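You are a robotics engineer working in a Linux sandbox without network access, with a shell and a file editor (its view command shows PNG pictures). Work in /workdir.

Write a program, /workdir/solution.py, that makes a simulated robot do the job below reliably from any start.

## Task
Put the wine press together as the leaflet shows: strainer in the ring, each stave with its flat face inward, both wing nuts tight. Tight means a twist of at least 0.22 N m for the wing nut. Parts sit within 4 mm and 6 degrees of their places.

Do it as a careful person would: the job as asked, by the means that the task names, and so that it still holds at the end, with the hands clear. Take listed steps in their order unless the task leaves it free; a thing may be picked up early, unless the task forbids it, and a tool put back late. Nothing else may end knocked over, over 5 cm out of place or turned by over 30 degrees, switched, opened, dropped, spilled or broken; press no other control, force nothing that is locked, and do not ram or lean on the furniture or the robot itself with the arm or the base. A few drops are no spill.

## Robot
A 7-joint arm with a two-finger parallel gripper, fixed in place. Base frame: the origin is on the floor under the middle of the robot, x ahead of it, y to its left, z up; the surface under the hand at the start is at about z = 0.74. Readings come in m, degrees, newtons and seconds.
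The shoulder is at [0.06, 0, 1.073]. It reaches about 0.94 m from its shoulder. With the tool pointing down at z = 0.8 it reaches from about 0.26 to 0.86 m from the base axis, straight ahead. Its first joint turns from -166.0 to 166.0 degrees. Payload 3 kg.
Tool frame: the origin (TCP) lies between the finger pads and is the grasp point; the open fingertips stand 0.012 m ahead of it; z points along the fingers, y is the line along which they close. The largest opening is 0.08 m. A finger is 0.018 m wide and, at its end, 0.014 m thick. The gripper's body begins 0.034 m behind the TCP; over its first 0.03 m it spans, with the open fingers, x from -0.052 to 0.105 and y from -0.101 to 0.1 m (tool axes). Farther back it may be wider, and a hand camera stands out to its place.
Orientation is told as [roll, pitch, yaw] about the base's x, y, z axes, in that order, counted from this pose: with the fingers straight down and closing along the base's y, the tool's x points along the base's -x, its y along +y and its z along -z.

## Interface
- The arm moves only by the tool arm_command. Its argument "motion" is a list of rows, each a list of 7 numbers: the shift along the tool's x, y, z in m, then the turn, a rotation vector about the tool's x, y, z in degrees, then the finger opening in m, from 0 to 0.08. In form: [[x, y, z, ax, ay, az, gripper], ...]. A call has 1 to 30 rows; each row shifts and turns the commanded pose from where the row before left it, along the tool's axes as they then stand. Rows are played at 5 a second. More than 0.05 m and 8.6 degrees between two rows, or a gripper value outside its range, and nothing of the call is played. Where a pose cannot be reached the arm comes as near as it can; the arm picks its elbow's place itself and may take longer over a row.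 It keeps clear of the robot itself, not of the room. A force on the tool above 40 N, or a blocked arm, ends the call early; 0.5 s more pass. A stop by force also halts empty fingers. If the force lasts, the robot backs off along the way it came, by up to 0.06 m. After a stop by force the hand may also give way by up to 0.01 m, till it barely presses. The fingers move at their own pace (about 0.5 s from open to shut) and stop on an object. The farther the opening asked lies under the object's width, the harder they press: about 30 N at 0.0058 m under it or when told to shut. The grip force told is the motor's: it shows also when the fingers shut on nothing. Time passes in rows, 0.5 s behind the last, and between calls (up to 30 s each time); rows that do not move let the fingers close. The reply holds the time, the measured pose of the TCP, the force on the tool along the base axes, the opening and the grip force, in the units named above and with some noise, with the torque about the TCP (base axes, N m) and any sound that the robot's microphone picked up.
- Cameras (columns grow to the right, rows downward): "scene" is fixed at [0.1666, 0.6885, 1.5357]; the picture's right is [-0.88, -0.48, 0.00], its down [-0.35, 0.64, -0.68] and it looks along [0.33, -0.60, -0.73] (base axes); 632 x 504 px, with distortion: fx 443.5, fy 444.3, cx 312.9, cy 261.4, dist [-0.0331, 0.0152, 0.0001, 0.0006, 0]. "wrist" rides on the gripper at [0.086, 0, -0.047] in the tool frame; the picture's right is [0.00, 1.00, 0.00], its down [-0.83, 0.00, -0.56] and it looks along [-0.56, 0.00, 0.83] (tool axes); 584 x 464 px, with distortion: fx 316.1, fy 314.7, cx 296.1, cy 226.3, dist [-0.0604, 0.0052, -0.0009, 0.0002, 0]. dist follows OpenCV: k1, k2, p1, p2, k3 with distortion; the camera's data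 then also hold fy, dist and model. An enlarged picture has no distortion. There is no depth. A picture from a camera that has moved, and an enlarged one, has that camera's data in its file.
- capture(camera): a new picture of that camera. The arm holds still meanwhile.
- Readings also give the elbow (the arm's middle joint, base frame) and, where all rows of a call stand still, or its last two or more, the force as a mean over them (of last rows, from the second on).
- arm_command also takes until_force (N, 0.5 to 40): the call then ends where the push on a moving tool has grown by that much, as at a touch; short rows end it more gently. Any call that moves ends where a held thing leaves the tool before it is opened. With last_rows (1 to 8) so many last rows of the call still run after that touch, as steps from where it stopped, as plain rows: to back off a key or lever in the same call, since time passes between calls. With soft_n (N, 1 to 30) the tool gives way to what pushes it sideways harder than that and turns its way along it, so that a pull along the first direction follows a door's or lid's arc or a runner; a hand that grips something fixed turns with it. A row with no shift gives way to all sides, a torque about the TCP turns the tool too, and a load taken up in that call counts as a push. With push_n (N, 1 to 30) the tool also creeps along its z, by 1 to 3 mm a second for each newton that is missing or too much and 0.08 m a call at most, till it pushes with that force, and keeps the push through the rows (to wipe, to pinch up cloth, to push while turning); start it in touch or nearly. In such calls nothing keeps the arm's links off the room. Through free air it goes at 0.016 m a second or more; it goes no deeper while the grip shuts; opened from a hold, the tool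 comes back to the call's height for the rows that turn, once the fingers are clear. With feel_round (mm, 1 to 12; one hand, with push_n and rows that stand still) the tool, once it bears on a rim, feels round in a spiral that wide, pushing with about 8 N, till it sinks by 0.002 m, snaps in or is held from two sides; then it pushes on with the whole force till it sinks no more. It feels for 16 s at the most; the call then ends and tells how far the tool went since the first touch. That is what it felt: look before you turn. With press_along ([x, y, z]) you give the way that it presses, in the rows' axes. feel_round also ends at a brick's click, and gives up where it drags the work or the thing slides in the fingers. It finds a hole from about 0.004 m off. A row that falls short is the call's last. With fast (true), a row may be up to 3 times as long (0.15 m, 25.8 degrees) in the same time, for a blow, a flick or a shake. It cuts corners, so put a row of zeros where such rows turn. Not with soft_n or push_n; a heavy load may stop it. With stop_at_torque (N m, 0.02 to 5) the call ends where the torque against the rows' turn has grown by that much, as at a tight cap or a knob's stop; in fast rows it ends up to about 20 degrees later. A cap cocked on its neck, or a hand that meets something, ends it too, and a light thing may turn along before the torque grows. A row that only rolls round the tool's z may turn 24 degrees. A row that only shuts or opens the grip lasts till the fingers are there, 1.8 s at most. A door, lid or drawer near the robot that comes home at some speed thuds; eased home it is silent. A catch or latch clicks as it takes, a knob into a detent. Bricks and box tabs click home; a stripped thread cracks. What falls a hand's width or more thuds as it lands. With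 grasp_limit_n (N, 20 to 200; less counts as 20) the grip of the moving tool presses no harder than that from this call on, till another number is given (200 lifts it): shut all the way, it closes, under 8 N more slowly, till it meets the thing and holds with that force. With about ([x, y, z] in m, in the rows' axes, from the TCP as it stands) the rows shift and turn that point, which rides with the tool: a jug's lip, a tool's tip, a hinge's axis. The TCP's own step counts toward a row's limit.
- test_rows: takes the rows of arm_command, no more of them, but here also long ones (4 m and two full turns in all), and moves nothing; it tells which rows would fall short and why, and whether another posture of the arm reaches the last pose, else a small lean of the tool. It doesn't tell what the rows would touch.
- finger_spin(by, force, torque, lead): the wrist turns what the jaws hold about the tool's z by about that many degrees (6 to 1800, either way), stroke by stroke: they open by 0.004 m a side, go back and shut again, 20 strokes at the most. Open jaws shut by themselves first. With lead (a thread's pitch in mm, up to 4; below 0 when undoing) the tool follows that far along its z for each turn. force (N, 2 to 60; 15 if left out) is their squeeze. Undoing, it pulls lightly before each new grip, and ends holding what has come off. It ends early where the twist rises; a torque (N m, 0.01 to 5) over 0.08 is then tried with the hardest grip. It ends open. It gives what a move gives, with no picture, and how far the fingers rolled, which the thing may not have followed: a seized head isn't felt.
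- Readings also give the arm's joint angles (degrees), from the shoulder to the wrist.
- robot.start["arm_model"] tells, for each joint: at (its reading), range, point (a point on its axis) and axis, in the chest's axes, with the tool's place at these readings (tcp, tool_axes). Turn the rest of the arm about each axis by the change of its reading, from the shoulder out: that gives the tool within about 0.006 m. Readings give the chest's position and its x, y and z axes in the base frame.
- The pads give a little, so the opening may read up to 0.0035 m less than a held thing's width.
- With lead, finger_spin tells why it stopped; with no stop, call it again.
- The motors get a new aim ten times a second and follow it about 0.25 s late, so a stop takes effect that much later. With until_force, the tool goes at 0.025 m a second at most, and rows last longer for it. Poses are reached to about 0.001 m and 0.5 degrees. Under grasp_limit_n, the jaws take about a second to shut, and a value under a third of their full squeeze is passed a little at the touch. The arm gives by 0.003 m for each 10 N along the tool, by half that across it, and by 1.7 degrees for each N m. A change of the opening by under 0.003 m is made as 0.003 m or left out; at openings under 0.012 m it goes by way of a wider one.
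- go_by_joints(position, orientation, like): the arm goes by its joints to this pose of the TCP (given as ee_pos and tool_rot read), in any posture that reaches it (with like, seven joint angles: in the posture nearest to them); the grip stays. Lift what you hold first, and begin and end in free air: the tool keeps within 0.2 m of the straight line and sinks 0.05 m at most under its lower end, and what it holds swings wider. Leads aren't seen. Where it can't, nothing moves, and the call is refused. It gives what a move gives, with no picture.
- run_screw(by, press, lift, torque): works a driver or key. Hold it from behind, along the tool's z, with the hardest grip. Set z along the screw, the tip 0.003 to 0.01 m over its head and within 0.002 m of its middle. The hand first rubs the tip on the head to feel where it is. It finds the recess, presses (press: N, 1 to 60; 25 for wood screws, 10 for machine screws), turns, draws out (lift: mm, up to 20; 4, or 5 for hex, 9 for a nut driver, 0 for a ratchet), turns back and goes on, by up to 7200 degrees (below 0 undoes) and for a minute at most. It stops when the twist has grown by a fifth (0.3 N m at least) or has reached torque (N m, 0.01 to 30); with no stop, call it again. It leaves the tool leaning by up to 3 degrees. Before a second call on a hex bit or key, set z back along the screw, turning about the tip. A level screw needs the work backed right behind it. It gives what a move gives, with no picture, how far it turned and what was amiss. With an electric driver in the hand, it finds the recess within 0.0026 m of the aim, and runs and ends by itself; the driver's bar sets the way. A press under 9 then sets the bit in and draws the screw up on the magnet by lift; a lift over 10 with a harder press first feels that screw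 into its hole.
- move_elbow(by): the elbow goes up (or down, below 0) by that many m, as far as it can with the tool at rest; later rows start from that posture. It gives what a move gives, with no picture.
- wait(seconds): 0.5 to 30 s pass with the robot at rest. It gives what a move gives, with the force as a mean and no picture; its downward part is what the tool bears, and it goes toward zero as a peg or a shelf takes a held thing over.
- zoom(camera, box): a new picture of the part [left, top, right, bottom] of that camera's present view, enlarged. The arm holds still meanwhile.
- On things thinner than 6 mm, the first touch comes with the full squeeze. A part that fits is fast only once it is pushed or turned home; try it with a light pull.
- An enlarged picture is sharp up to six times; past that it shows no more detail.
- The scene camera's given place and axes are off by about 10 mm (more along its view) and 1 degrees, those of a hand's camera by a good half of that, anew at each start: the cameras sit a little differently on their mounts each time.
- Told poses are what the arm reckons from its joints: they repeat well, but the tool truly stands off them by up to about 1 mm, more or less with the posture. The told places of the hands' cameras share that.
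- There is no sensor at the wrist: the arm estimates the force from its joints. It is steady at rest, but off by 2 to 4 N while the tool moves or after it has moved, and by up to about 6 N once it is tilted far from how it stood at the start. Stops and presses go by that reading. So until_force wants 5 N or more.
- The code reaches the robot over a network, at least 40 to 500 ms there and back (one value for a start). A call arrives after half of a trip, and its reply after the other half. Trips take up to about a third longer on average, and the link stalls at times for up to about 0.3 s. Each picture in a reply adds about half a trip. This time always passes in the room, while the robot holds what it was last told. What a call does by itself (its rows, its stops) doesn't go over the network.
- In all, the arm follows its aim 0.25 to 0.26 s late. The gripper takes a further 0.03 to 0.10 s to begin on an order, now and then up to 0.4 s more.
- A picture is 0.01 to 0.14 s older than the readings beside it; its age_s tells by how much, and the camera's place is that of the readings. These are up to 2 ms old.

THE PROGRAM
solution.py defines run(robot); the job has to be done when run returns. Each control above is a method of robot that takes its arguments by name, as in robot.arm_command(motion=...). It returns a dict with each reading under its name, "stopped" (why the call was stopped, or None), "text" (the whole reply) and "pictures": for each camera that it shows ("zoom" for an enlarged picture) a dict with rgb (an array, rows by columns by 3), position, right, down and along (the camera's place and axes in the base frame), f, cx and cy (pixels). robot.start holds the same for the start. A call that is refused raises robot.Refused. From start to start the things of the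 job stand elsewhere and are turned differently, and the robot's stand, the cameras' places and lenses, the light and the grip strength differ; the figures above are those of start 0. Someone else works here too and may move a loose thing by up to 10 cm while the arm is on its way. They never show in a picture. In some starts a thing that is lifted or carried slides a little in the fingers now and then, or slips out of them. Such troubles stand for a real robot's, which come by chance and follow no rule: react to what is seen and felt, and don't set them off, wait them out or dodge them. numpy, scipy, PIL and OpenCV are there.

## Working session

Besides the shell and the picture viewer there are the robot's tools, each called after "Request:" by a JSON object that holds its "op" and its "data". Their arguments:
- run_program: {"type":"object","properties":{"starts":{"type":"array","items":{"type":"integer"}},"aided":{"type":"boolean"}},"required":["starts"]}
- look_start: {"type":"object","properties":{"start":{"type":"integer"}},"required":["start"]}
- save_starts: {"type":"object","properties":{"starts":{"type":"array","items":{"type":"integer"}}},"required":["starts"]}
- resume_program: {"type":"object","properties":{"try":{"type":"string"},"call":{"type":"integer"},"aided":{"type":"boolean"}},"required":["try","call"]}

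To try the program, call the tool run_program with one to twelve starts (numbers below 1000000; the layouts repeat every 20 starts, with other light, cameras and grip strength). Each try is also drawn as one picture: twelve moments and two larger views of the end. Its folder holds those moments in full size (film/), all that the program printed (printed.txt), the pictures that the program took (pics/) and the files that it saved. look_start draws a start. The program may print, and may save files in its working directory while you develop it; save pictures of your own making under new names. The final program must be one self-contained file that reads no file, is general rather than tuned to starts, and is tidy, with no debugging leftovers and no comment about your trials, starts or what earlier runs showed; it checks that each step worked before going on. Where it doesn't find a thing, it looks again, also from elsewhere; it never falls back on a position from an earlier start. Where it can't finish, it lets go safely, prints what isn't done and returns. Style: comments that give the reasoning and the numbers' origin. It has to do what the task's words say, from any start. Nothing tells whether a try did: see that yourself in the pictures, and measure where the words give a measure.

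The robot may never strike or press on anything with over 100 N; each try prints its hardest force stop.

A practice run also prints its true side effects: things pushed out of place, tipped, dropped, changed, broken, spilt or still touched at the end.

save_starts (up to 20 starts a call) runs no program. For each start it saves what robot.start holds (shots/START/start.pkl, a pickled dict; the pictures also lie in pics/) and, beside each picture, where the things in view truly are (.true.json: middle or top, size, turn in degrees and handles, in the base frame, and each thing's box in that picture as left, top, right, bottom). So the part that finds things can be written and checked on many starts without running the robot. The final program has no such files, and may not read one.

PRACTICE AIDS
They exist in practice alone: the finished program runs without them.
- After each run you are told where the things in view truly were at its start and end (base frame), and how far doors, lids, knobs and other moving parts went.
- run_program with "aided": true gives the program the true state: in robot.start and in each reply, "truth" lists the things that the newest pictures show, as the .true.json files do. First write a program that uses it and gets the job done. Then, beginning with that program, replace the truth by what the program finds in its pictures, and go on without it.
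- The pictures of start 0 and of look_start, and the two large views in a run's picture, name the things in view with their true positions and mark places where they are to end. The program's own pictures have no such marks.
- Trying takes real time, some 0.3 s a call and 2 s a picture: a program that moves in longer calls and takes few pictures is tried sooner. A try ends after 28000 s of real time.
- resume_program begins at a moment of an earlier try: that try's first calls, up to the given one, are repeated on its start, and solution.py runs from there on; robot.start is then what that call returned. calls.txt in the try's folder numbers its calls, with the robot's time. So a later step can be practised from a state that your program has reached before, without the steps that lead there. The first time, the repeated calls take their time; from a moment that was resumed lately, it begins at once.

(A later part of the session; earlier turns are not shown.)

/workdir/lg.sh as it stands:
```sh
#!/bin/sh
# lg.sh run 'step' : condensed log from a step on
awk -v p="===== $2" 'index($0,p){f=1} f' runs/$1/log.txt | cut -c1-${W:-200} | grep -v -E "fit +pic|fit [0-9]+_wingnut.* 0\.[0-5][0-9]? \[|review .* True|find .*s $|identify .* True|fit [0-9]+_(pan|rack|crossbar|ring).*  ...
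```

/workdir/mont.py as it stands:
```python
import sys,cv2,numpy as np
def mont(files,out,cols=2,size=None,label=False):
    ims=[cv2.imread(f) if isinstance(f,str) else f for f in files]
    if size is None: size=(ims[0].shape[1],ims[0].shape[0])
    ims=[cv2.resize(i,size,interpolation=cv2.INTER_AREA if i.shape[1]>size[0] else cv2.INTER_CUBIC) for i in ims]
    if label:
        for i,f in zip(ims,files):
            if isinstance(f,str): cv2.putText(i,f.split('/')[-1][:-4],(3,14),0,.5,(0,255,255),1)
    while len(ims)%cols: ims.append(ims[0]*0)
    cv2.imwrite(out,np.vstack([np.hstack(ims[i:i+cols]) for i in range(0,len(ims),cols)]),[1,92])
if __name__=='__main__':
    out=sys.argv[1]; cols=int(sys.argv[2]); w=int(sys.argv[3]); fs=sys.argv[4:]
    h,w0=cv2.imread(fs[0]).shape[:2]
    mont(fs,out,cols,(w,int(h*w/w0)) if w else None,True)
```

```bash
cd /workdir; cat src/c_arm.py; ls runs/036_start12/ | head -30; ls runs/036_start12/pics | sed -n 150,200p
```

```text
# ------------------------------------------------------------------------------ arm

class Trouble(Exception):
    """A step did not work out."""


class Stuck(Trouble):
    """There is no way to do a step as things lie."""


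ROW_SHIFT, ROW_TURN = 0.045, 8.0   # a little under what a row may do
SHOULDER = np.array([0.06, 0.0, 1.073])
WRIST, WRIST_OFFSET = 0.207, 0.088   # of the last joint: behind the TCP, and off the forearm's end
UPPER_ARM, FOREARM = 0.3266, 0.3928   # from joint to joint
FOREARM_KINK = 12.1   # between that line and the axis about which the forearm rolls
STRETCH = 0.215, 0.714   # from the shoulder to the forearm's end, with the elbow folded and straight
# With z along that axis and y along the wrist's hinge, round which the forearm reaches on its left.
FOREARM_SHAPES = [Tube(0, 0.053, -0.055, 0.13, pose=SIDEWAYS),
                  Prism([(0, -0.13), (0, -0.045), (-0.24, 0.055), (-0.3, 0.055), (-0.3, -0.06)], -0.05, 0.05,
                        pose=turn(y=-90))]
LANDING = 0.003   # the arm ignores the last millimetre of an aim, unless a longer row leads there


def between(A, B, share):
    T = A @ turn(*(share * as_step(inv(A) @ B)[3:]))
    T[:3, 3] = at(A) + share * (at(B) - at(A))
    return T


def line(A, B, pace=ROW_SHIFT):
    """Poses from A to B, one for each row."""
    d = as_step(inv(A) @ B)
    n = int(np.ceil(max(norm(d[:3]) / pace, norm(d[3:]) / ROW_TURN, 1)))
    return [between(A, B, (i + 1) / n) for i in range(n)]


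def polar(T):
    """Bearing, radius and height of a tool pose from the shoulder, then its yaw and its lean as
    counted from that bearing.  The last joint allows yaws from -119 to 209 degrees."""
    d, ahead, back = at(T) - SHOULDER, -T[:3, 0], -T[:3, 2]
    way = bearing(d)
    yaw = bearing(ahead - (back + UP) * ahead[2] / max(1 + back[2], 1e-9))   # with the lean taken out
    lean = np.degrees(np.arccos(np.clip(back[2], -1, 1))) * heading(bearing(back) + 90 - way)
    return np.array([way, np.hypot(d[0], d[1]), d[2], wrap(yaw - way - 45) + 45, lean[0], lean[1]])


def from_polar(p):
    return level(SHOULDER, p[0]) @ shift(p[1], 0, p[2]) @ turn(p[4], p[5]) @ turn(z=p[3]) @ turn(y=180)


def arc(A, B):
    """Poses from A to B round the robot's base, which is the way the joints like to go."""
    a, b = polar(A), polar(B)
    for n in itertools.count(1):
        poses = [from_polar(a + (b - a) * i / n) for i in range(n + 1)]
        if all(len(line(*pair)) == 1 for pair in zip(poses, poses[1:])):
            return poses[1:]


def posture(tool):
    """With the whole arm in one plane: its stretch, the bend of the wrist and the turn of the last joint."""
    x, y, z = (at(tool) - SHOULDER) @ tool[:3, :3]
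    end = np.array([z - WRIST, np.hypot(x, y) - WRIST_OFFSET])
    length = norm(end)
    cosine = (length ** 2 + FOREARM ** 2 - UPPER_ARM ** 2) / (2 * length * FOREARM)
    bend = bearing(end) - np.degrees(np.arccos(np.clip(cosine, -1, 1))) - FOREARM_KINK
    return length, bend, wrap(bearing([-x, y]) + 45) - 45


def forearm(tool):
    """The forearm as a body, in that same posture."""
    outward = bearing((at(tool) - SHOULDER) @ tool[:3, :3])
    return place(FOREARM_SHAPES, tool @ turn(z=outward) @ shift(-WRIST_OFFSET, 0, -WRIST) @ turn(y=posture(tool)[1]))


def strain(tool):
    """A cost for leaning and for coming near the ends of the arm's range; beyond them it is infinite.
    The wrist bends back to -33 degrees, but the elbow swings out before that."""
    (length, bend, spin), (*_, yaw, lean_x, lean_y) = posture(tool), polar(tool)
    slack = min((length - STRETCH[0]) / 0.06, (STRETCH[1] - length) / 0.03, (bend + 18) / 25,
                (165 - abs(yaw - 45)) / 25, (170 - abs(spin + 45)) / 25)
    return 10 * max(0, 1 - slack) ** 2 + 0.1 * np.hypot(lean_x, lean_y) if slack > 0 else np.inf


def turning(A, B):
    """About how many degrees the tool turns on the way from A to B."""
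    return norm((polar(A) - polar(B))[3:])


def raised(tool, height):
    """The pose at another height, drawn toward the shoulder where the arm would not reach it."""
    tool = shift(z=height - tool[2, 3]) @ tool
    while posture(tool)[0] > STRETCH[1]:
        tool = shift(*-0.002 * heading(polar(tool)[0])) @ tool
    return tool


def drawn_in(tool, radius):
    """The pose with the same turn and height, no farther out than a radius."""
    way, out, *_ = polar(tool)
    return shift(*min(0, radius - out) * heading(way)) @ tool


class Arm:
    """Moves the tool by poses of the base frame, and takes wrist pictures."""

    def __init__(self, robot):
        self.robot = robot
        self.bias = np.zeros(3)          # from the told tool to the frame of the wrist pictures
        self.correction = np.zeros(6)
        self.opening = 0.08
        self.note(robot.start)
        self.aim = self.pose             # the commanded pose, which the rows count from
        self.mount = inv(self.pose) @ Picture(robot.start["pictures"]["wrist"]).told
        self.lens = Picture(robot.start["pictures"]["wrist"])

    def note(self, reply):
        self.reply = reply
        self.pose = shift(*(np.array(reply["ee_pos"]) + self.bias))
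        self.pose[:3, :3] = Rotation.from_euler("xyz", reply["tool_rot"], degrees=True).as_matrix()
        self.pose = self.pose @ turn(y=180)
        self.width = reply["gripper_width"]
        self.force = np.array(reply["contact_force"])

    def rows(self, poses):
        return [[*map(float, as_step(inv(A) @ B)), float(self.opening)] for A, B in zip([self.aim, *poses], poses)]

    def play(self, poses, **options):
        """Go through the poses; False if the call was stopped on the way."""
        for first in range(0, len(poses), 30):
            part = poses[first:first + 30]
            self.note(self.robot.arm_command(motion=self.rows(part), **options))
            # The arm gives by up to 0.4 mm a newton; what is more than that was out of reach.
            miss = as_step(inv(part[-1]) @ self.pose)
            if self.reply["stopped"] or norm(miss[:3]) > 0.008 + 0.0004 * norm(self.force) or norm(miss[3:]) > 3:
                self.aim = self.pose
                return False
            self.aim = part[-1]
        return True

    def reaches(self, poses):
        few = poses[::-1][::1 + len(poses) // 30][::-1]
        try:
            return "would fall short" not in self.robot.test_rows(motion=self.rows(few))
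        except self.robot.Refused:
            return False

    def follow(self, poses, must=True):
        """Go through free air.  False if that is out of reach, unless it must not be."""
        poses = [self.aim, *poses]
        last = norm(at(poses[-1]) - at(poses[-2]))
        if last > 2 * LANDING:
            poses.insert(-1, between(poses[-2], poses[-1], 1 - LANDING / last))
        arrived = self.play(poses[1:])
        if not arrived and (must or self.reply["stopped"]):
            raise Trouble(f"the arm did not get to its aim ({self.reply['stopped'] or 'out of reach'})")
        # Rounding in the rows adds up, and a load makes the arm sag; half of what is seen
        # of both is taken into the aim, the other half being noise.
        self.aim = between(self.aim, self.pose, 0.5)
        return arrived

    def go(self, *poses, pace=ROW_SHIFT):
        self.follow([p for A, B in zip([self.aim, *poses], poses) for p in line(A, B, pace)])

    def feel(self, pose, force=6.0):
        """Go slowly toward a pose; True if the tool met something on the way.  The force reading
        wanders by a few newtons, so a touch counts only if it comes again at once."""
        while True:
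            start = at(self.aim)
            way = line(self.aim, pose, LANDING if norm(at(pose) - start) < 0.03 else 0.005)
            if self.play(way, until_force=force):
                return False
            if norm(at(pose) - start) - norm(at(pose) - at(self.pose)) < 0.0012:
                return True

    def grip(self, opening, limit=200):
        self.opening = opening
        self.play([self.aim], grasp_limit_n=limit)
        # A thing that shifts between the closing fingers ends the call early.
        any(self.play([self.aim, self.aim]) for _ in range(3))

    def rest(self):
        """Let the arm settle: a picture may be older than the readings by a seventh of a second."""
        self.play([self.aim, self.aim])

    def is_twisted(self):
        """The arm picks its elbow's place itself, and in time it wanders to the side, toward the
        things on the table and the ends of the joints."""
        joints, wrist = self.reply["joint angles"], apply(self.pose, [0, 0, -WRIST]) - SHOULDER
        sideways = (np.array(self.reply["elbow"]) - SHOULDER) @ heading(bearing(wrist) + 90)
        return abs(sideways) > 0.1 or max(abs(joints[0] - bearing(wrist)), abs(joints[2])) > 45

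    def untwist(self, goal):
        """Go to a pose by the joints, with the elbow up.  The tool may sink by 0.05 m on the way."""
        way, _, _, yaw, *_ = polar(goal)
        orientation = Rotation.from_matrix((goal @ turn(y=180))[:3, :3]).as_euler("xyz", degrees=True)
        self.note(self.robot.go_by_joints(position=(at(goal) - self.bias).tolist(), orientation=orientation.tolist(),
                                          like=[float(way), 0, 0, 110, 0, 70, float(-yaw)]))
        self.aim = self.pose

    def match_frames(self, pictures):
        """The told places of tool and camera differ by the mount, which turns with the tool, and
        by a millimetre or so that does not.  Pictures at several turns tell the two apart."""
        turns = np.vstack([np.c_[np.eye(3), picture.tool[:3, :3]] for picture in pictures])
        gaps = np.concatenate([at(picture.told) - at(picture.tool) for picture in pictures])
        bias, self.mount[:3, 3] = np.split(np.linalg.lstsq(turns, gaps)[0], 2)
        self.bias = self.bias + bias
        self.pose, self.aim = shift(*bias) @ self.pose, shift(*bias) @ self.aim

    def view(self, target, yaw, pitch, height, sight=(0, 0, 1)):
        """The tool pose at some height that has a point on a line of sight, given in the camera's axes."""
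        eye = hand_down([0, 0, height], yaw, pitch) @ self.mount
        ray = eye[:3, :3] @ sight
        seen = at(eye) + ray * (target[2] - eye[2, 3]) / min(ray[2], -0.1)
        return hand_down(target - seen + UP * height, yaw, pitch)

    def picture(self, points=None):
        """A wrist picture, enlarged so that it just shows the points."""
        if points is None:
            data = self.robot.capture(camera="wrist")["pictures"]["wrist"]
        else:
            self.lens.told = self.pose @ self.mount
            self.lens.correct(self.correction)
            pixels, size = self.lens.project(points).clip(0, self.lens.size), self.lens.size
            # Past six times an enlargement shows no more detail.
            half = size / 2 * np.clip((np.ptp(pixels, axis=0) / size).max(), 1 / 6, 0.98)
            middle = np.clip((pixels.min(0) + pixels.max(0)) / 2, half, size - half)
            data = self.robot.zoom(camera="wrist", box=[int(v) for v in (*(middle - half), *(middle + half))])
            data = data["pictures"]["zoom"]
        picture = Picture(data, self.correction)
        picture.tool = self.pose
        picture.screen = place(hand_shapes(self.width)[:4], self.pose)
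        return picture
000_ring.jpg
001_ring.jpg
002_ring.jpg
003_ring.jpg
004_ring.jpg
005_ring.jpg
006_ring.jpg
007_ring.jpg
008_ring.jpg
009_ring.jpg
010_ring.jpg
011_ring.jpg
012_ring.jpg
013_ring.jpg
014_ring.jpg
015_ring.jpg
016_ring.jpg
017_ring.jpg
018_ring.jpg
019_ring.jpg
020_ring.jpg
021_ring.jpg
022_ring.jpg
023_ring.jpg
024_ring.jpg
025_ring.jpg
026_ring.jpg
027_ring.jpg
028_ring.jpg
029_ring.jpg
324_zoom.png
330_zoom.json
330_zoom.png
334_wrist.json
334_wrist.png
335_zoom.json
335_zoom.png
341_zoom.json
341_zoom.png
352_zoom.json
352_zoom.png
353_wrist.json
353_wrist.png
354_zoom.json
354_zoom.png
359_zoom.json
359_zoom.png
360_zoom.json
360_zoom.png
365_zoom.json
365_zoom.png
376_zoom.json
376_zoom.png
377_wrist.json
377_wrist.png
386_zoom.json
386_zoom.png
387_wrist.json
387_wrist.png
396_zoom.json
396_zoom.png
397_wrist.json
397_wrist.png
410_zoom.json
410_zoom.png
411_wrist.json
411_wrist.png
420_zoom.json
420_zoom.png
421_wrist.json
421_wrist.png
430_zoom.json
430_zoom.png
431_wrist.json
431_wrist.png
```

```bash
cd /workdir; cat at.sh; ./at.sh 036_start12 400 465; sed -n 1,12p runs/036_start12/calls.txt; W=200 ./lg.sh 036_start12 "stave 4 0" | head -40
```

```text
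#!/bin/sh
# at.sh run t0 t1 : pictures between two robot times
python3 - "$@" <<'P'
import sys,re,glob
run,t0,t1=sys.argv[1],float(sys.argv[2]),float(sys.argv[3])
for l in open(f'/workdir/runs/{run}/calls.txt'):
    m=re.match(r'\s*(\d+)\D+([\d.]+)',l)
    if m and t0<=float(m[2])<=t1:
        for f in glob.glob(f'/workdir/runs/{run}/pics/{int(m[1]):03d}_*.png'): print(f)
P
/workdir/runs/036_start12/pics/295_wrist.png
/workdir/runs/036_start12/pics/296_zoom.png
/workdir/runs/036_start12/pics/301_zoom.png
/workdir/runs/036_start12/pics/311_zoom.png
/workdir/runs/036_start12/pics/312_wrist.png
/workdir/runs/036_start12/pics/313_zoom.png
/workdir/runs/036_start12/pics/319_zoom.png
/workdir/runs/036_start12/pics/320_zoom.png
/workdir/runs/036_start12/pics/324_zoom.png
/workdir/runs/036_start12/pics/330_zoom.png
/workdir/runs/036_start12/pics/334_wrist.png
/workdir/runs/036_start12/pics/335_zoom.png
1 1.2 s test_rows
2 3.4 s arm_command
3 4.5 s arm_command
4 4.7 s capture
5 5.0 s test_rows
6 7.8 s arm_command
7 8.9 s arm_command
8 9.2 s capture
9 9.5 s test_rows
10 12.4 s arm_command
11 13.5 s arm_command
12 13.7 s capture
 347.7 ===== stave 4 0
 347.7   choose 1.0s cost 0 open 0.021 [[0.7, 144.88, 0.0, 0.0], [0.48, -31.6, 0.11, -0.1]]
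 353.6   fit 132_stave pic 66  0.89 [ 0.1 -0.   0.2][-0.3  0.1  0.1] [[ 0.626  -0.4155  0.7469] yaw -161.4 lean 0.3]
 359.1   feel False left [0.5 0.2 0.5] | p [ 0.624  -0.4168  0.8684] pol [145.   0.  -0.] F [1.5, -0.2, 3.0] T [0.0, 0.23, 0.14] w 0.0216 
 360.2   fit 133_stave pic 67  0.76 [-0.1  0.1  0. ][-0.2  0.   0.1] [[ 0.6259 -0.4154  0.7469] yaw -161.4 lean 0.5]
 364.4   feel False left [ 0.1  0.2 -0.1] | p [ 0.6245 -0.4169  0.834 ] pol [145.   0.   1.] F [1.1, -0.4, 1.2] T [0.02, 0.1, 0.01] w 0.0216 
 366.7   grip 0.0 34.2 | p [ 0.6244 -0.4169  0.8341] pol [145.   0.   1.] F [0.9, -0.6, 1.3] T [0.03, 0.1, 0.02] w 0.0125 
 368.2 take stave 16s 
 368.2   choose 0.6s cost 0 open 0.019 [[0.48, -31.73, 0.32, -0.36]]
 375.4   fit 134_stave pic 68 HELD 0.9 [-1.  -0.3  0.2][ 0.3  0.8 -0. ] [[0.5375 0.007  0.9522] yaw 59.2 lean 0.8]
 375.4 bring  14s 
 383.8   feel False left [-0.5  0.9 -0.3] | p [0.5406 0.007  0.9008] pol [-32.   1.  -1.] F [0.8, 0.3, 0.2] T [-0.18, 0.11, 0.15] w 0.0125 
 384.9   fit 138_stave pic 71 HELD 0.71 [-0.  -0.2  0.1][-0. -0. -0.] [[0.5402 0.0062 0.8141] yaw 58.7 lean 0.2]
 384.9   fit 139_stave pic 71 HELD 0.43 [ 1.9  0.1 -2.4][ 0.1  0.4 -0. ] [[0.5432 0.0083 0.8116] yaw -121.3 lean 0.5]
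 384.9   fit 140_stave pic 71 HELD 0.7 [ 0.4 -0.3 -0.9][ 0.9 -0.1  0. ] [[0.5406 0.0061 0.8131] yaw 58.7 lean 0.8]
 384.9   fit 141_stave pic 71 HELD 0.73 [ 0.8 -0.9 10.1][ 0.7 -0.   0. ] [[0.5412 0.0057 0.812 ] yaw 58.7 lean 0.7]
 384.9   fit 142_stave pic 71 HELD 0.73 [13.3 -8.3 -2. ][-10.3  -0.1  -0.2] [[0.5406 0.0059 0.8132] yaw 58.7 lean 0.4]
 384.9   fit 143_stave pic 71 HELD 0.71 [-12.8   7.7  -1.5][10.2 -0.1  0.2] [[0.5403 0.0062 0.8138] yaw 58.7 lean 0.3]
 384.9   fit 144_stave pic 71 HELD 0.47 [ 18.  -10.6  -1.6][-9.8 -0.3 -0.1] [[0.5327 0.0112 0.8176] yaw 58.9 lean 10.1]
 384.9   fit 145_stave pic 71 HELD 0.5 [-16.4  10.3  -7.7][13.1 -0.3  0.2] [[0.5491 0.0011 0.8115] yaw 58.6 lean 7.0]
 389.6   feel False left [-0.3  0.9 -2.6] | p [0.5405 0.0069 0.8777] pol [-32.   1.  -1.] F [-0.8, 0.5, 3.7] T [-0.1, 0.02, 0.12] w 0.0125 
 390.7   fit 147_stave pic 73 HELD 0.91 [ 0.4 -0.  -0.9][-0.4  0.2 -0. ] [[0.5407 0.006  0.7899] yaw 58.7 lean 0.5]
 390.7 set_in  34s 
 393.4   grip 0.019 0.1 | p [0.5409 0.007  0.8755] pol [-32.   1.  -1.] F [0.3, 0.4, 0.2] T [-0.11, -0.01, 0.09] w 0.0195 
 394.9 let_go  3s 
 397.1   fit 148_stave pic 74  0.9 [ 0.6 -0.8  0.2][-0.6  0.1 -0.3] [[0.5403 0.006  0.7904] yaw 58.5 lean 0.7]
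 397.1   fit 149_stave pic 74  0.72 [-1.4  0.3 -2.8][ 1.2  0.1 -1.4] [[0.5382 0.0071 0.7934] yaw 57.4 lean 1.2]
 397.1 inspect stave 2s (array([ 0.0002, -0.0004,  0.0002]), np.float64(0.7230053699878961))
 397.1 ===== stave 5 0
 397.1   choose 1.0s cost 0 open 0.021 [[0.69, -41.35, -0.0, -0.0], [0.45, 176.75, 0.11, -0.1]]
 402.9   fit 151_stave pic 76  0.94 [ 1.2 -0.6 -0.2][ 0.2  0.2 -0.1] [[ 0.6587 -0.3465  0.7464] yaw -161.6 lean 0.3]
 408.5   feel False left [-0.5  0.   0.2] | p [ 0.6571 -0.3467  0.8683] pol [-41.  -0.  -0.] F [0.3, 1.1, 0.3] T [-0.11, 0.08, 0.1] w 0.0195 
 409.6   fit 152_stave pic 77  0.91 [ 0.  -0.7 -0.1][0.4 0.  0.2] [[ 0.6587 -0.3472  0.7464] yaw -161.4 lean 0.7]
 413.8   feel False left [ 0.  -0.2  0.2] | p [ 0.6566 -0.3467  0.8332] pol [-41.  -0.  -1.] F [0.4, 0.5, -0.5] T [-0.09, 0.08, 0.11] w 0.0195 
 416.1   grip 0.0 34.2 | p [ 0.6565 -0.3467  0.8332] pol [-41.  -0.  -1.] F [-0.4, 0.1, -0.4] T [-0.09, 0.13, 0.11] w 0.0125 
 417.6 take stave 17s 
 417.6   choose 0.6s cost 0 open 0.019 [[0.45, 176.83, 0.34, -0.09]]
 428.5   fit 153_stave pic 78 HELD 0.84 [ 0.3 -0.3  0.2][-0.2  0.5  0. ] [[0.5111 0.0142 0.9516] yaw 88.7 lean 0.6]
 428.5 bring  17s 
 436.8   feel False left [0.4 0.4 0.4] | p [0.5113 0.0158 0.8996] pol [176.   1.  -0.] F [0.3, 1.8, 0.4] T [-0.2, 0.05, 0.06] w 0.0125 
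```

```bash
cd /workdir; R=runs/036_start12; python3 mont.py v/a.jpg 3 520 $R/pics/311_zoom.png $R/pics/319_zoom.png $R/pics/320_zoom.png $R/pics/324_zoom.png $R/pics/330_zoom.png $R/pics/334_wrist.png; ls $R/15[3-9]_* $R/16[0-4]_*; python3 mont.py v/b.jpg 3 520 $R/153_stave.jpg $R/157_stave.jpg $R/158_stave.jpg $R/159_stave.jpg $R/161_stave.jpg $R/164_stave.jpg
```

```text
runs/036_start12/153_stave.jpg
runs/036_start12/154_pan.jpg
runs/036_start12/155_crossbar.jpg
runs/036_start12/156_ring.jpg
runs/036_start12/157_stave.jpg
runs/036_start12/158_stave.jpg
runs/036_start12/159_stave.jpg
runs/036_start12/160_ring.jpg
runs/036_start12/161_stave.jpg
runs/036_start12/162_stave.jpg
runs/036_start12/163_stave.jpg
runs/036_start12/164_stave.jpg
```

View /workdir/v/a.jpg

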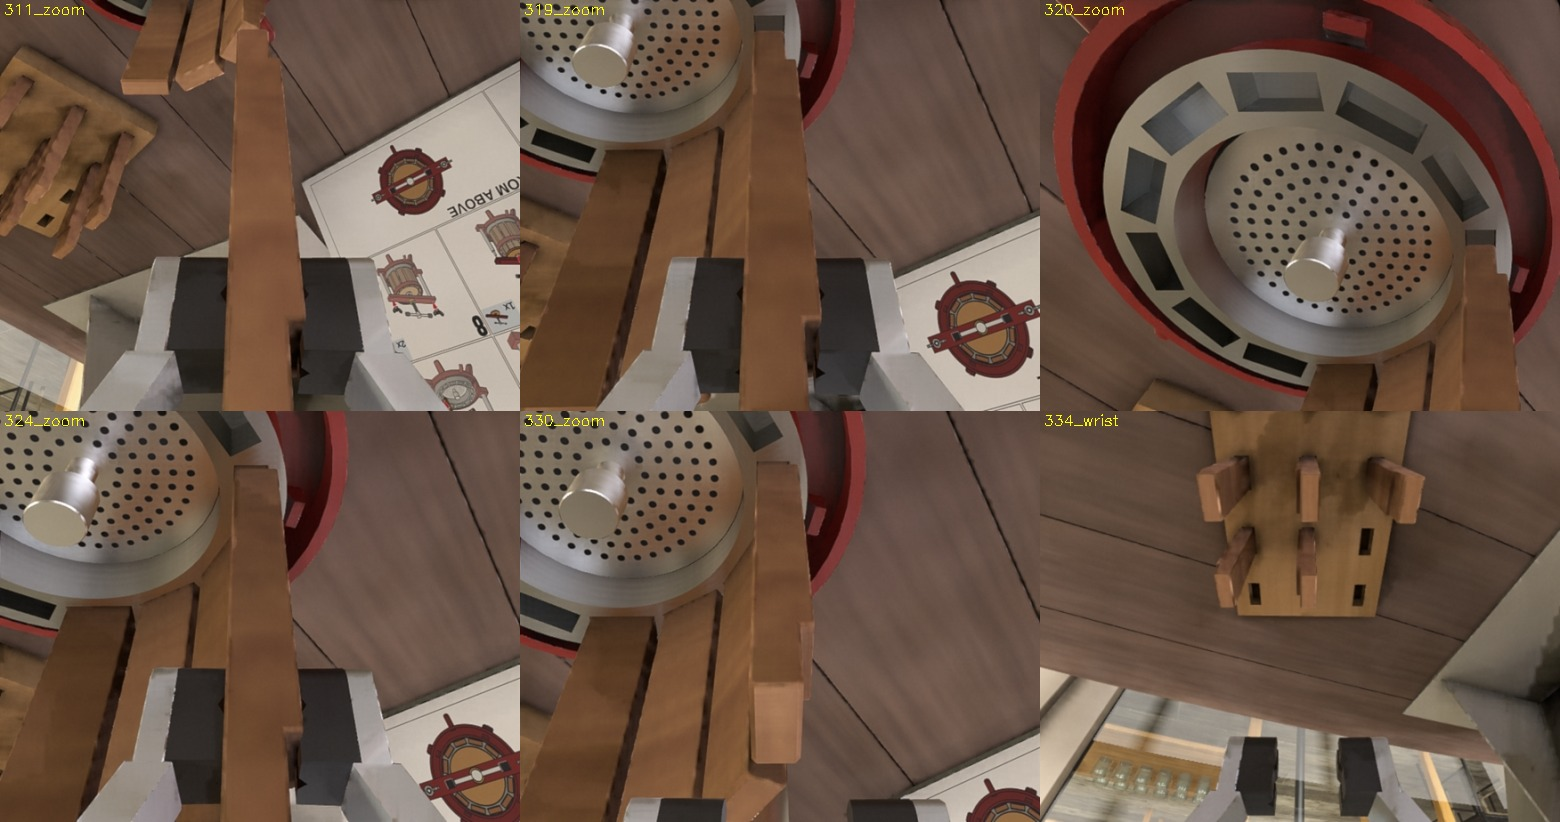

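View /workdir/v/b.jpg

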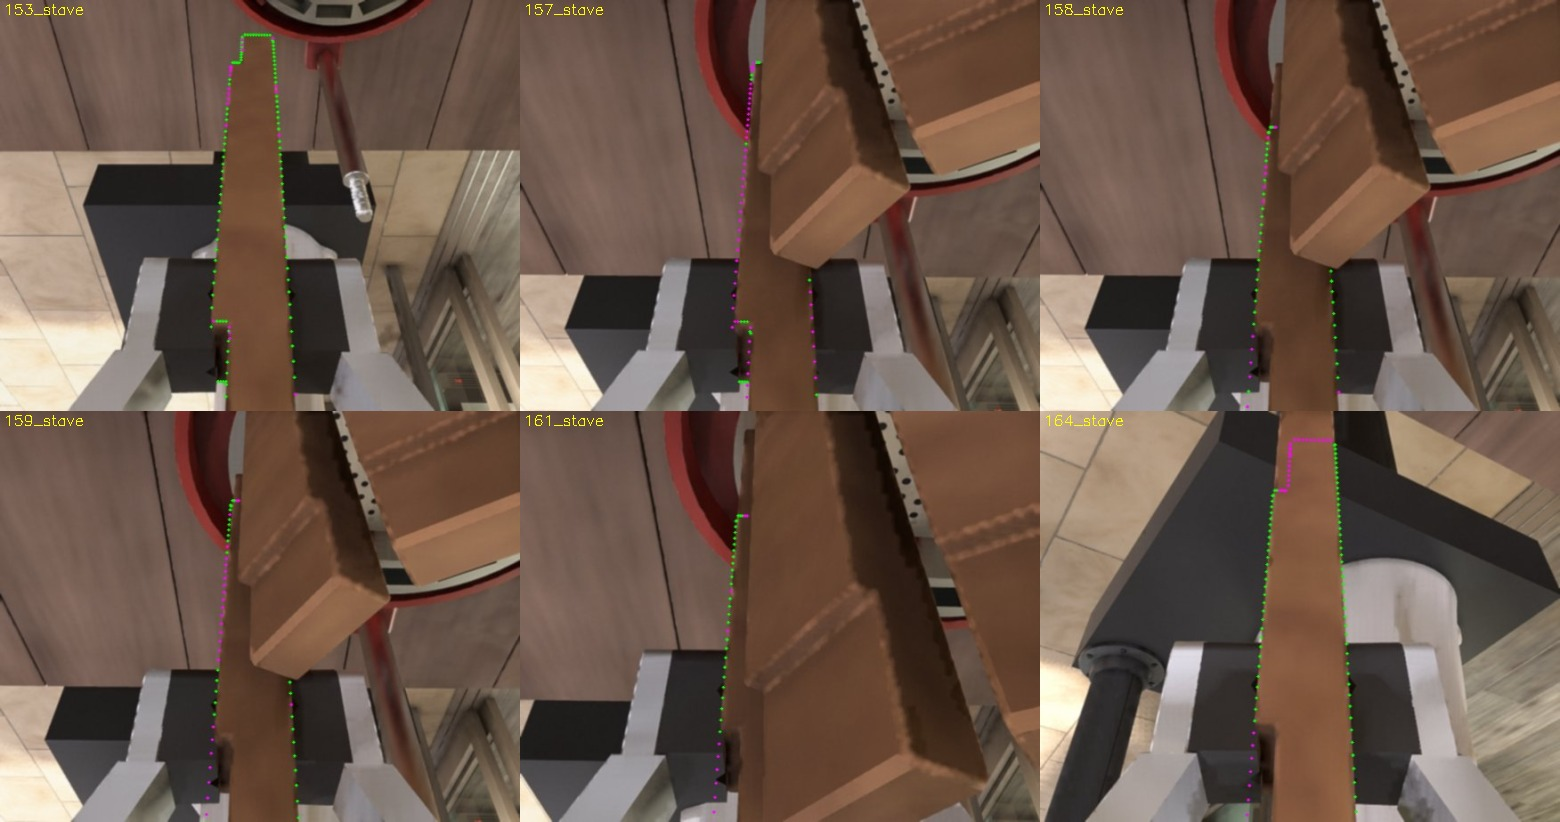

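```bash
cd /workdir; cat src/d_bench.py
```

```text
# ------------------------------------------------------------- what is on the table

class Part:
    """A thing and where it is believed to be.  rests are the ways in which it can lie on the
    table, each with the height of the section that shows best from above.  Within the radius
    blind, that section may be covered by something else."""

    def __init__(self, name, shapes, colour=None, period=0, rests=(), blind=0.0):
        self.name, self.shapes, self.round = name, shapes, shapes in (HOOP, STRAINER, STUD)
        self.points = surface(shapes)
        self.middle = (self.points.min(0) + self.points.max(0)) / 2
        self.size = norm(self.points - self.middle).max()
        cover = place([Tube(0, blind, 0, 1)], STANDING)
        self.rests = [(rest, Stencil(place(shapes, rest), height, colour, period, cover)) for rest, height in rests]
        self.pose = None
        self.carrier = None   # the part that it sits in
        self.lost = False     # it fell, and its pose is only a guess
        self.attempts = 0     # at mounting it

    def body(self):
        return place(self.shapes, self.pose)

    def cloud(self):
        return apply(self.pose, self.points)

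    def centre(self):
        return apply(self.pose, self.middle)

    def root(self):
        return self.carrier.root() if self.carrier else self


def copies(part, count):
    return [copy.copy(part) for _ in range(count)]


def bodies(parts):
    return [item for part in parts for item in part.body()]


def resting(shapes, pose):
    """A pose with the same turn in which a part lies on the plane z = 0, with its middle over the origin."""
    points = surface(shapes)
    middle = apply(pose, (points.min(0) + points.max(0)) / 2)
    return shift(-middle[0], -middle[1], -apply(pose, points)[:, 2].min()) @ pose


STANDING = np.eye(4)
# A nut lies on its hub with the wings in the air, or is tipped onto them, or stands.
NUT_RESTS = [(resting(NUT, turn(x=90)), HUB_RADIUS), (resting(NUT, turn(x=118)), 0.007), (STANDING, 0.0115)]
NUT_ROCK = 18   # on its hub it can roll so far to either side, until a wing touches
STAVE_RESTS = [(resting(STAVE, turn(x=roll) @ turn(y=90)), 0.006) for roll in (0, 180, 90, -90)]

# How far a thing may be off when a fit begins: a shift and a turn in level axes.
ROUGH = [0.004, 0.004, 0.0007, 0, 0, 4]   # after a stencil's match
NEAR = [0.0015, 0.0015, 0.0007, 0, 0, 1.5]   # when it has been measured before
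SURE = 0.45   # agreement; a true fit gives 0.6 to 1, and a model laid on bare table 0.1 to 0.25


class Bench:
    """Finds and measures the things on the table, and keeps the hand clear of them."""

    def __init__(self, arm):
        self.arm = arm
        self.table = 0.74   # as the task tells it; the calibration measures it
        self.tallest = STUD_TOP   # of all that has stood on it
        self.tint = None    # the table's chroma
        self.spots = []     # the points from which all of the table can be seen
        self.top = None     # the table's top, as a body
        self.fixtures = []  # a body: the leaflet's stands, and walls beside the table
        self.pan = Part("pan", PAN, "red", 180, [(STANDING, PAN_FLOOR - 0.001)], blind=RING_OUT)
        self.ring = Part("ring", RING, "grey", 0, [(STANDING, RING_HEIGHT - 0.001)])
        self.strainer = Part("strainer", STRAINER, "grey", 0, [(STANDING, 0.003)])
        self.rack = Part("rack", RACK, "wood", 180, [(STANDING, RACK_TOP - 0.001)])
        self.hoop = Part("hoop", HOOP, "red", 0, [(STANDING, HOOP_HEIGHT / 2)])
        self.crossbar = Part("crossbar", CROSSBAR, "red", 180, [(STANDING, BAR_TOP - 0.001)], blind=0.02)
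        self.nuts = copies(Part("wing nut", NUT, "grey", 360, NUT_RESTS), 2)
        self.staves = copies(Part("stave", STAVE, "wood", 180, STAVE_RESTS), 12)
        self.studs = copies(Part("stud", STUD), 2)
        self.loose = [self.pan, self.rack, self.crossbar, self.hoop, self.ring, self.strainer, *self.nuts]
        self.held, self.grasp = None, None   # the part in the fingers, and its pose in the tool
        self.setbacks = 0   # in the present step

    def known(self, *but):
        if self.held:
            self.held.pose = self.arm.pose @ self.grasp
        return [part for part in self.loose + self.staves + self.studs if part.pose is not None and part not in but]

    def family(self, part):
        """A part and all that sits in it."""
        return [part] + [member for other in self.known() if other.carrier is part for member in self.family(other)]

    def put(self, part, pose):
        """Believe a part to be elsewhere, with all that sits in it."""
        for member in self.family(part)[1:]:
            member.pose = pose @ inv(part.pose) @ member.pose
        part.pose = pose

    # -- clearance

    def leeway(self, points):
        return distance(points, self.fixtures).min()

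    def room(self, points, *but):
        """The least distance from points to the known things, up to 15 mm."""
        least = min(0.015, self.leeway(points))
        for part in self.known(self.held, *but):
            if part.lost:
                continue
            near = points[norm(points - part.centre()) < part.size + max(least, 0)]
            if len(near):
                least = min(least, distance(near, part.body()).min())
        return least

    def outline(self, tool):
        """Points all over the hand and its load."""
        points = hand_points(self.arm.opening if self.held is None else round(self.arm.width, 3))
        if self.held:
            points = np.vstack([points, apply(self.grasp, self.held.points)])
        return apply(tool, points)

    def ceiling(self):
        """Above this height nothing is in the way, wherever someone may have pushed it."""
        for part in self.known(self.held):
            self.tallest = max(self.tallest, 0 if part.lost else part.cloud()[:, 2].max() - self.table)
        return self.table + self.tallest + 0.015

    def hang(self, tool):
        """How far the hand and its load reach down under the TCP."""
        return tool[2, 3] - self.outline(tool)[:, 2].min()

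    def aloft(self, tool):
        """The pose over another in which the hand and its load are above the ceiling."""
        return raised(tool, max(tool[2, 3], self.ceiling() + self.hang(tool)))

    def descend(self, tool, force=6.0):
        """Go straight to a pose, briskly while there is room and then by feel; True at a touch."""
        def roomy(pose):
            points = self.outline(pose)
            return points[:, 2].min() > self.table + 0.012 and self.room(points) > 0.008

        way = line(self.arm.aim, tool, 0.007)
        free = list(itertools.takewhile(roomy, way))
        # At 0.11 m a second even a blow against something unforeseen stays well under 100 N.
        if len(free) == len(way):
            self.arm.go(tool, pace=0.022)
            return False
        if len(free) > 3:
            self.arm.go(free[-2], pace=0.022)
        return self.arm.feel(tool, force)

    def route(self, start, end):
        """Poses round the base, by way of the table's near part where the fixtures are in the way."""
        for radius in (np.inf, 0.6, 0.5, 0.4):
            A, B = drawn_in(start, radius), drawn_in(end, radius)
            way = arc(start, end) if radius == np.inf else line(start, A) + arc(A, B) + line(B, end)
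            least = min(0.005, self.leeway(self.outline(start)), self.leeway(self.outline(end))) - 0.002
            if all(self.leeway(self.outline(pose)) > least for pose in way):
                return way
        raise Stuck("there is no clear way for the hand")

    def travel(self, goal):
        """Up, round the base above all the parts, and down to a pose."""
        arm = self.arm
        safe = self.ceiling() + max(map(self.hang, [arm.aim, *arc(arm.aim, goal)]))
        start, end = (raised(pose, max(pose[2, 3], safe)) for pose in (arm.aim, goal))
        # A row of rest at the corner keeps the lagging arm from cutting it.
        rise = line(arm.aim, start) + [start] if start[2, 3] > arm.aim[2, 3] + 0.002 else []
        if not arm.follow(rise + self.route(start, end), must=False) or arm.is_twisted():
            # By its joints the arm swings wide, so that is done higher up and well inside the table.
            plumb = [from_polar(polar(pose) * [1, 1, 1, 1, 0, 0]) for pose in (arm.aim, end)]
            high = max(arm.aim[2, 3], safe + 0.05, self.ceiling() + self.hang(plumb[0]) + 0.05)
            A, B = (drawn_in(raised(pose, high), 0.55) for pose in plumb)
            arm.follow(line(arm.aim, raised(arm.aim, high)), must=False)
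            if arm.pose[2, 3] < safe - 0.01:
                raise Trouble("the arm cannot rise")
            arm.follow(arc(arm.aim, A), must=False)
            arm.untwist(B)
            arm.follow(arc(arm.aim, end))
        if end[2, 3] > goal[2, 3] + 0.002 and self.descend(goal):
            raise Trouble("the hand met something on its way down")

    def crowding(self, tool, opening, but):
        """A cost for coming near things; it is infinite if the hand has under 1.5 mm.  The forearm's
        place is less sure, since the elbow wanders, so it is kept 4 cm from the press where possible."""
        points = apply(tool, hand_points(opening))
        room = self.room(points, *but)
        if room < 0.0015 or points[:, 2].min() < self.table + 0.001:
            return np.inf
        press = [part for part in self.known(self.held) if part in (self.pan, self.hoop, self.crossbar)]
        gap = min([0.04] + [distance(part.cloud()[::3], forearm(tool)).min() for part in press])
        if gap < 0.003:
            return np.inf
        return 10 * (1 - room / 0.015) ** 2 + 30 * (1 - gap / 0.04) ** 2 + 100 * max(0, 0.05 - self.leeway(points))

    def choose(self, options, *but):
        """The cheapest of some (cost, opening, legs, ...) that is all in reach and clear.  A leg is a
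        list of tool poses: the hand enters it from above, goes through it in lines, and leaves it upward."""
        options, ratings, random = list(options), {}, np.random.default_rng(self.setbacks)

        def rate(measure, tool, *more):
            key = (tool.round(4) + 0.0).tobytes(), measure, more
            if key not in ratings:
                ratings[key] = measure(tool, *more)
            return ratings[key]

        def detour(tool):
            """After a setback chance has a say, so that the next attempt is not just the same."""
            return 0.03 * turning(self.arm.aim, tool) + 3 * self.setbacks * random.random()

        def is_clear(leg, opening):
            stops = [self.aloft(leg[0]), *leg, self.aloft(leg[-1])]
            return strain(stops[0]) < np.inf and all(rate(self.crowding, pose, opening, but) < np.inf
                                                     for pair in zip(stops, stops[1:]) for pose in line(*pair, 0.01))

        # Clearance takes long to work out, so it is added only to the options that lead so far.
        queue = [(cost + sum(rate(strain, pose) for leg in legs for pose in leg) + rate(detour, legs[0][0]), 0, i)
                 for i, (cost, _, legs, *_) in enumerate(options)]
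        heapq.heapify(queue)
        asked = 0
        while queue and queue[0][0] < np.inf and asked < 30:
            total, done, i = heapq.heappop(queue)
            _, opening, legs, *_ = options[i]
            poses = [pose for leg in legs for pose in leg]
            if done < len(poses):
                heapq.heappush(queue, (total + rate(self.crowding, poses[-1 - done], opening, but), done + 1, i))
            elif all(is_clear(leg, opening) for leg in legs):
                if self.arm.reaches([p for pair in zip([self.arm.aim, *poses], poses) for p in arc(*pair)]):
                    return options[i]
                asked += 1
        raise Stuck("no pose of the hand is both in reach and clear")

    # -- looking

    def free_sight(self):
        """The line of sight, in the camera's axes, round which the held part hides least."""
        def hidden_share(sight):
            cone = sight + np.vstack([r * heading(np.arange(0, 360, 30)) for r in (0.1, 0.2, 0.3)])
            eye = self.arm.mount
            return hidden(apply(eye, 0.5 * cone), at(eye), place(self.held.shapes, self.grasp)).mean()

        sights = np.array([(0, 0, 1), (0, -0.42, 1), (0.55, -0.25, 1), (-0.55, -0.25, 1)])
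        return min(sights, key=hidden_share) if self.held else sights[0]

    def look_at(self, point, yaw=None, pitch=34, height=0.0):
        """Bring a point into plain view, from as low as is safe."""
        options, sight = [], self.free_sight()
        for tilt in (pitch, pitch - 15, pitch - 30, pitch + 15):
            low = self.ceiling() + self.hang(hand_down([0, 0, 0], 0, tilt))
            for turned in range(-180, 180, 30):
                way = turned + (bearing(point - SHOULDER) if yaw is None else yaw)
                cost = 0.5 * abs(tilt - pitch) + (0 if yaw is None else 0.5 * abs(turned))
                options.append((cost, self.arm.opening, [[self.arm.view(point, way, tilt, max(low, height), sight)]]))
        self.travel(self.choose(options)[2][0][0])
        self.arm.rest()

    def picture_of(self, part, margin=0.008):
        self.known()
        points = part.cloud()[::3]
        return self.arm.picture(np.vstack([points + margin * d for d in (*np.eye(3), *-np.eye(3))]))

    def fitted(self, part, pose, spread, *pictures, frame=None):
        """(agreement, pose) for a part near some pose."""
        frame = level(apply(pose, part.middle), yaw_of(pose)) if frame is None else frame
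        others = bodies(other for other in self.known(*self.family(part)) if not other.lost)
        others += moved(bodies(self.family(part)[1:]), pose @ inv(part.pose)) if part.pose is not None else []
        motion, share = fit(pictures, place(part.shapes, pose), frame, np.multiply(spread, [1] * 5 + [not part.round]),
                            others)
        return share, motion @ pose

    def measure(self, part, spread):
        """Fit a part to a picture; it is moved only if the picture bears it out."""
        share, pose = self.fitted(part, part.pose, spread, self.picture_of(part, 0.005 + 2 * max(spread[:3])))
        if share > SURE:
            self.put(part, pose)
        return share > SURE

    def guesses(self, part, picture, centre, radius):
        """(score, pose) for what looks like a part in a picture and lies clear of the other parts."""
        if self.held:
            picture = copy.copy(picture)
            picture.screen = picture.screen + self.held.body()
        others = [other for other in self.known(*self.family(part)) if other is not self.held and not other.lost]
        twins = [other for other in others if other.shapes is part.shapes]
        larger = [other for other in others if other.size > part.size and other is not self.rack]
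        rack, found = bodies(other for other in others if other is self.rack), []
        for rest, stencil in part.rests:
            for score, spot in stencil.matches(picture, self.tint, centre, radius):
                if (score > 0.25 and all(norm((at(spot) - twin.centre())[:2]) > 0.012 for twin in twins)
                        and all(norm((at(spot) - other.centre())[:2]) > 0.4 * other.size for other in larger)):
                    on_rack = distance(at(spot) + 0.01 * UP, rack) < 0
                    found.append((score, shift(z=RACK_TOP * on_rack) @ spot @ rest))
        return sorted(found, key=lambda guess: -guess[0])

    def recognise(self, part, spread):
        """(agreement, pose, picture) for a part in view that is up to 3 cm from where it is believed to be."""
        picture, trials = self.picture_of(part, 0.03), []
        for _, guess in [(0, part.pose)] + self.guesses(part, picture, np.r_[part.centre()[:2], self.table], 0.03):
            if part is self.pan:
                guess = self.with_spout(guess, picture)
            elif part is self.rack:
                guess = min(guess, guess @ turn(z=180), key=lambda T: abs(wrap(yaw_of(T) - yaw_of(part.pose))))
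            elif part is self.ring:
                guess = level(at(guess), yaw_of(part.pose))
            for yaw in (0, 10, -10) if part is self.ring else (0,):   # the stencil does not tell the slots
                trials.append(self.fitted(part, swung(guess, apply(guess, part.middle), yaw),
                                          self.play_of(part, guess, spread), picture))
        return *max(trials, key=by_merit), picture

    def identify(self, part, pose, spread=ROUGH):
        """Look closely where a part seems to be; True if it is there."""
        self.put(part, pose)
        self.fill_rack()
        self.look_at(part.centre())
        share, pose, _ = self.recognise(part, spread)
        if share > SURE:
            self.put(part, pose)
            part.lost = False
        return share > SURE

    def play_of(self, part, pose, spread):
        """A lying nut can rock on its hub, a stave has play in its hole, and what has fallen onto
        something else may lie aslant."""
        if part.lost and apply(pose, part.points)[:, 2].min() > self.table + 0.01:
            return np.add(spread, [0, 0, 0.004, 4, 4, 0])
        if part.shapes is NUT:
            return np.add(spread, [0, 0, -0.0004, 2, 7, 2] if lean_of(pose) > 45 else [0, 0, -0.0004, 0, 0, 4])
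        return np.add(spread, [0, 0, 0, 1, 1, 0]) if part.shapes is STAVE else spread

    def with_spout(self, pose, picture):
        """Of the pan's two ways round, the one that has red paint where the spout belongs."""
        def paint(way):
            patch = apply(way, SPOUT + np.stack(np.meshgrid([-0.004, 0, 0.004], [-0.01, -0.005, 0], [0]), -1)[:, :, 0])
            return material("red", chroma(picture.sample(picture.project(patch))) - self.tint).mean()
        return max(pose, pose @ turn(z=180), key=paint)

    def overview(self, spot):
        """A wide picture from half a metre over a point of the table."""
        self.look_at(spot, bearing(spot - SHOULDER), height=self.table + 0.42)
        return self.arm.picture()

    def find(self, part, spread=ROUGH):
        """Measure a part, or what it sits in: where it was, else round there, else anywhere on the table."""
        part = part.root()
        before = part.pose
        if before is not None and self.identify(part, before, spread):
            return
        spots = self.spots
        if before is not None:
            near = np.r_[part.centre()[:2], self.table]
            spots = [near] + sorted(spots, key=lambda spot: norm(spot - near))
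        for spot in spots:
            for _, pose in self.guesses(part, self.overview(spot), spot, 0.42)[:3]:
                if part is self.rack and before is not None and abs(wrap(yaw_of(pose) - yaw_of(before))) > 90:
                    pose = pose @ turn(z=180)   # the rack is alike both ways round, but its staves are not
                if distance(at(pose), self.top) < 0 and self.identify(part, pose, spread):
                    return
        if before is not None:
            self.put(part, before)
        raise Trouble(f"the {part.name} is nowhere to be seen")

    def review(self):
        """Check the tall things in view before the hand goes down among them.  False if one was not
        where it had been, and the arm has gone to look for it."""
        picture = self.arm.picture()
        for part in (self.pan, self.rack, self.crossbar):
            if part in self.known(self.held) and part.carrier is None and not part.lost:
                points = part.cloud()[::5]
                covered = hidden(points, picture.eye, picture.screen + bodies(self.known(*self.family(part))))
                in_view = np.mean(picture.inside(picture.project(points), 10) & ~covered) > 0.75
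                if in_view and self.fitted(part, part.pose, NEAR, picture)[0] < SURE:
                    before = part.pose
                    self.find(part)
                    if norm(part.cloud() - apply(before, part.points)).max() > 0.004:
                        return False
        return True

    # -- first steps

    def survey(self):
        """Look over the table and note where the parts seem to be.  The fixed camera is too coarse
        for them, but it is aimed at the work place."""
        scene = Picture(self.arm.robot.start["pictures"]["scene"])
        middle = bearing(apply(scene.pose, [0, 0, (self.table - scene.eye[2]) / scene.pose[2, 2]]) - SHOULDER)
        # A picture spans 70 degrees of the arm's round, so that the first three overlap by half and
        # reach to the table's sides.  The others give a second look.
        self.spots = [np.r_[(SHOULDER + radius * heading(np.clip(middle + side, -150, 150)))[:2], self.table]
                      for side, radius in ((-36, 0.54), (0, 0.54), (36, 0.54), (18, 0.62), (-18, 0.62))]
        views = [(self.overview(spot), spot) for spot in self.spots[:3]]
        flats = [flat_view(picture, spot, 0.15, 0.01) for picture, spot in views]
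        self.tint = np.median(np.vstack([chroma(colours[seen]) for colours, seen, _ in flats]), 0)
        self.map_table(views, middle)
        self.map_stands([picture for picture, _ in views])
        for part in self.loose:
            found = [guess for picture, spot in views for guess in self.guesses(part, picture, spot, 0.42)[:1]]
            part.pose = max(found, key=by_merit, default=(0, None))[1]
        self.fill_rack()

    def map_table(self, views, ahead):
        """Find the table's edges.  What stands beside it is not known, so the hand may pass its sides
        by 6 cm at most."""
        bare = []
        for picture, spot in views:
            colours, seen, points = flat_view(picture, spot, 0.6, 0.008)
            # The floor can be of the table's hue, but it is much lighter.
            light = colours.mean(-1) - np.median(colours[seen & (norm(points - spot) < 0.2)].mean(-1))
            like = seen & (norm(chroma(colours) - self.tint) < 0.07) & (light < 0.4)
            _, labels, stats, _ = cv2.connectedComponentsWithStats(
                cv2.morphologyEx(like.astype(np.uint8), cv2.MORPH_OPEN, np.ones((3, 3))))
            bare.append(points[labels == 1 + stats[1:, cv2.CC_STAT_AREA].argmax()])
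        bare = np.vstack(bare)

        def edge(way):
            """How suddenly, and how far along a bearing, the bare wood begins."""
            counts, depths = np.histogram(bare @ heading(way), np.arange(-1.5, 1.5, 0.02))
            rises = counts[2:] - counts[:-2]
            return rises.max(), depths[1 + rises.argmax()]

        yaw = max(ahead + np.arange(-45, 46), key=lambda way: edge(way)[0])
        frame, near = level(UP * self.table, yaw), edge(yaw)[1]
        local = apply(inv(frame), bare)
        (_, right, _), (far, left, _) = np.percentile(local[local[:, 0] > near], [0.2, 99.8], axis=0)
        self.top = place([box(near, far, right, left, -1, 1)], frame)
        self.fixtures = place([box(-2, 2, left + 0.06, 3, -1, 2), box(-2, 2, -3, right - 0.06, -1, 2)], frame)

    def map_stands(self, pictures):
        """Find the leaflet's stands by the straight edge of card at their feet.  They face the robot's
        side of the table, or have their backs to it."""
        ahead = yaw_of(self.top[0][1])
        back = np.r_[(SHOULDER + 0.8 * heading(ahead))[:2], self.table]
        self.look_at(back, ahead, 5, self.table + 0.42)
        askew, feet = turn(z=ahead - 35), []
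        stencil = Stencil(place(STAND_FOOT, askew), 0.005, "grey", 70, place(BEHIND_FOOT, askew), 0.005)
        found = [(score, pose @ askew, picture) for picture in [*pictures, self.arm.picture()]
                 for score, pose in stencil.matches(picture, self.tint, back, 0.6, 4) if score > 0.45]
        for _, foot, picture in sorted(found, key=lambda match: -match[0]):
            before = apply(foot, [[-0.03, y, 0] for y in (-0.15, 0, 0.15)])
            if distance(before, self.top).max() < 0.03 and all(norm(at(foot) - other) > 0.35 for other in feet):
                colours, seen, points = flat_view(picture, at(foot), 0.25, 0.005)
                colours = colours[seen & (distance(points, place(STAND_FOOT, foot @ shift(0.03, 0, -0.005))) < 0)]
                printed = np.sum(chroma(colours)[:, 0] > self.tint[0] + 0.1) > 40   # its drawings are red and brown
                self.fixtures += place(STANDS[printed], foot)
                feet.append(at(foot))

    def calibrate(self):
        """The camera sits some millimetres off its told place.  The ring has sharp edges, and seen
        from all sides it has to be in one place, which tells that error and the table's height."""
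        unknown = [0.004, 0.004, 0.004, 0.7, 0.7, 3]
        self.find(self.ring, unknown)
        pictures, poses = [], []
        for yaw, pitch in ((-80, -5), (0, 45), (20, -10), (95, 0), (180, 0)):
            self.look_at(self.ring.centre(), bearing(self.ring.centre() - SHOULDER) + yaw, pitch)
            share, pose, picture = self.recognise(self.ring, unknown)
            if share > SURE and abs(wrap(yaw_of(pose) - yaw_of(self.ring.pose), 30)) < 3:   # the slots agree
                pictures.append(picture)
                poses.append(pose)
        if len(pictures) < 4:
            raise Trouble("the ring was not to be seen from enough sides")
        correction, pose, wander = solve_camera(pictures, RING, poses, self.table)
        if wander > 0.001:
            raise Trouble("the ring did not stay where it was")
        self.arm.correction, self.ring.pose, self.table = correction, pose, pose[2, 3]
        self.arm.match_frames(pictures)
        for part in self.loose:
            if part.pose is not None:
                self.put(part, shift(z=self.table - part.cloud()[:, 2].min()) @ part.pose)

    def fill_rack(self):
        for stave, hole in zip(self.staves, RACK_HOLES):
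            if self.rack.pose is not None and stave.pose is None:
                stave.pose, stave.carrier = self.rack.pose @ hole, self.rack

    def count_staves(self):
        """Find the rack, and see from the side which way the staves in it face."""
        self.find(self.rack)
        ways = [yaw_of(self.rack.pose) + side for side in (90, -90)]
        self.look_at(self.rack.centre() + UP * 0.06,
                     min(ways, key=lambda way: abs(wrap(way - bearing(self.rack.centre() - SHOULDER) - 20))), 10)
        picture = self.picture_of(self.rack, 0.06)
        leads = np.array([self.lead_of_other_face(stave, picture) for stave in self.staves])
        for stave, lead in zip(self.staves, leads):
            if lead + leads.mean() > 0:   # where one is hard to make out, its fellows speak for it
                stave.pose = stave.pose @ turn(z=180)

    def lead_of_other_face(self, stave, picture):
        """How much better a stave fits a picture when it is turned about."""
        spread = [0.0007, 0.0007, 0.0005, 0.7, 0.7, 1]
        this, other = (self.fitted(stave, stave.pose @ turn(z=yaw), spread, picture)[0] for yaw in (0, 180))
        return other - this
```

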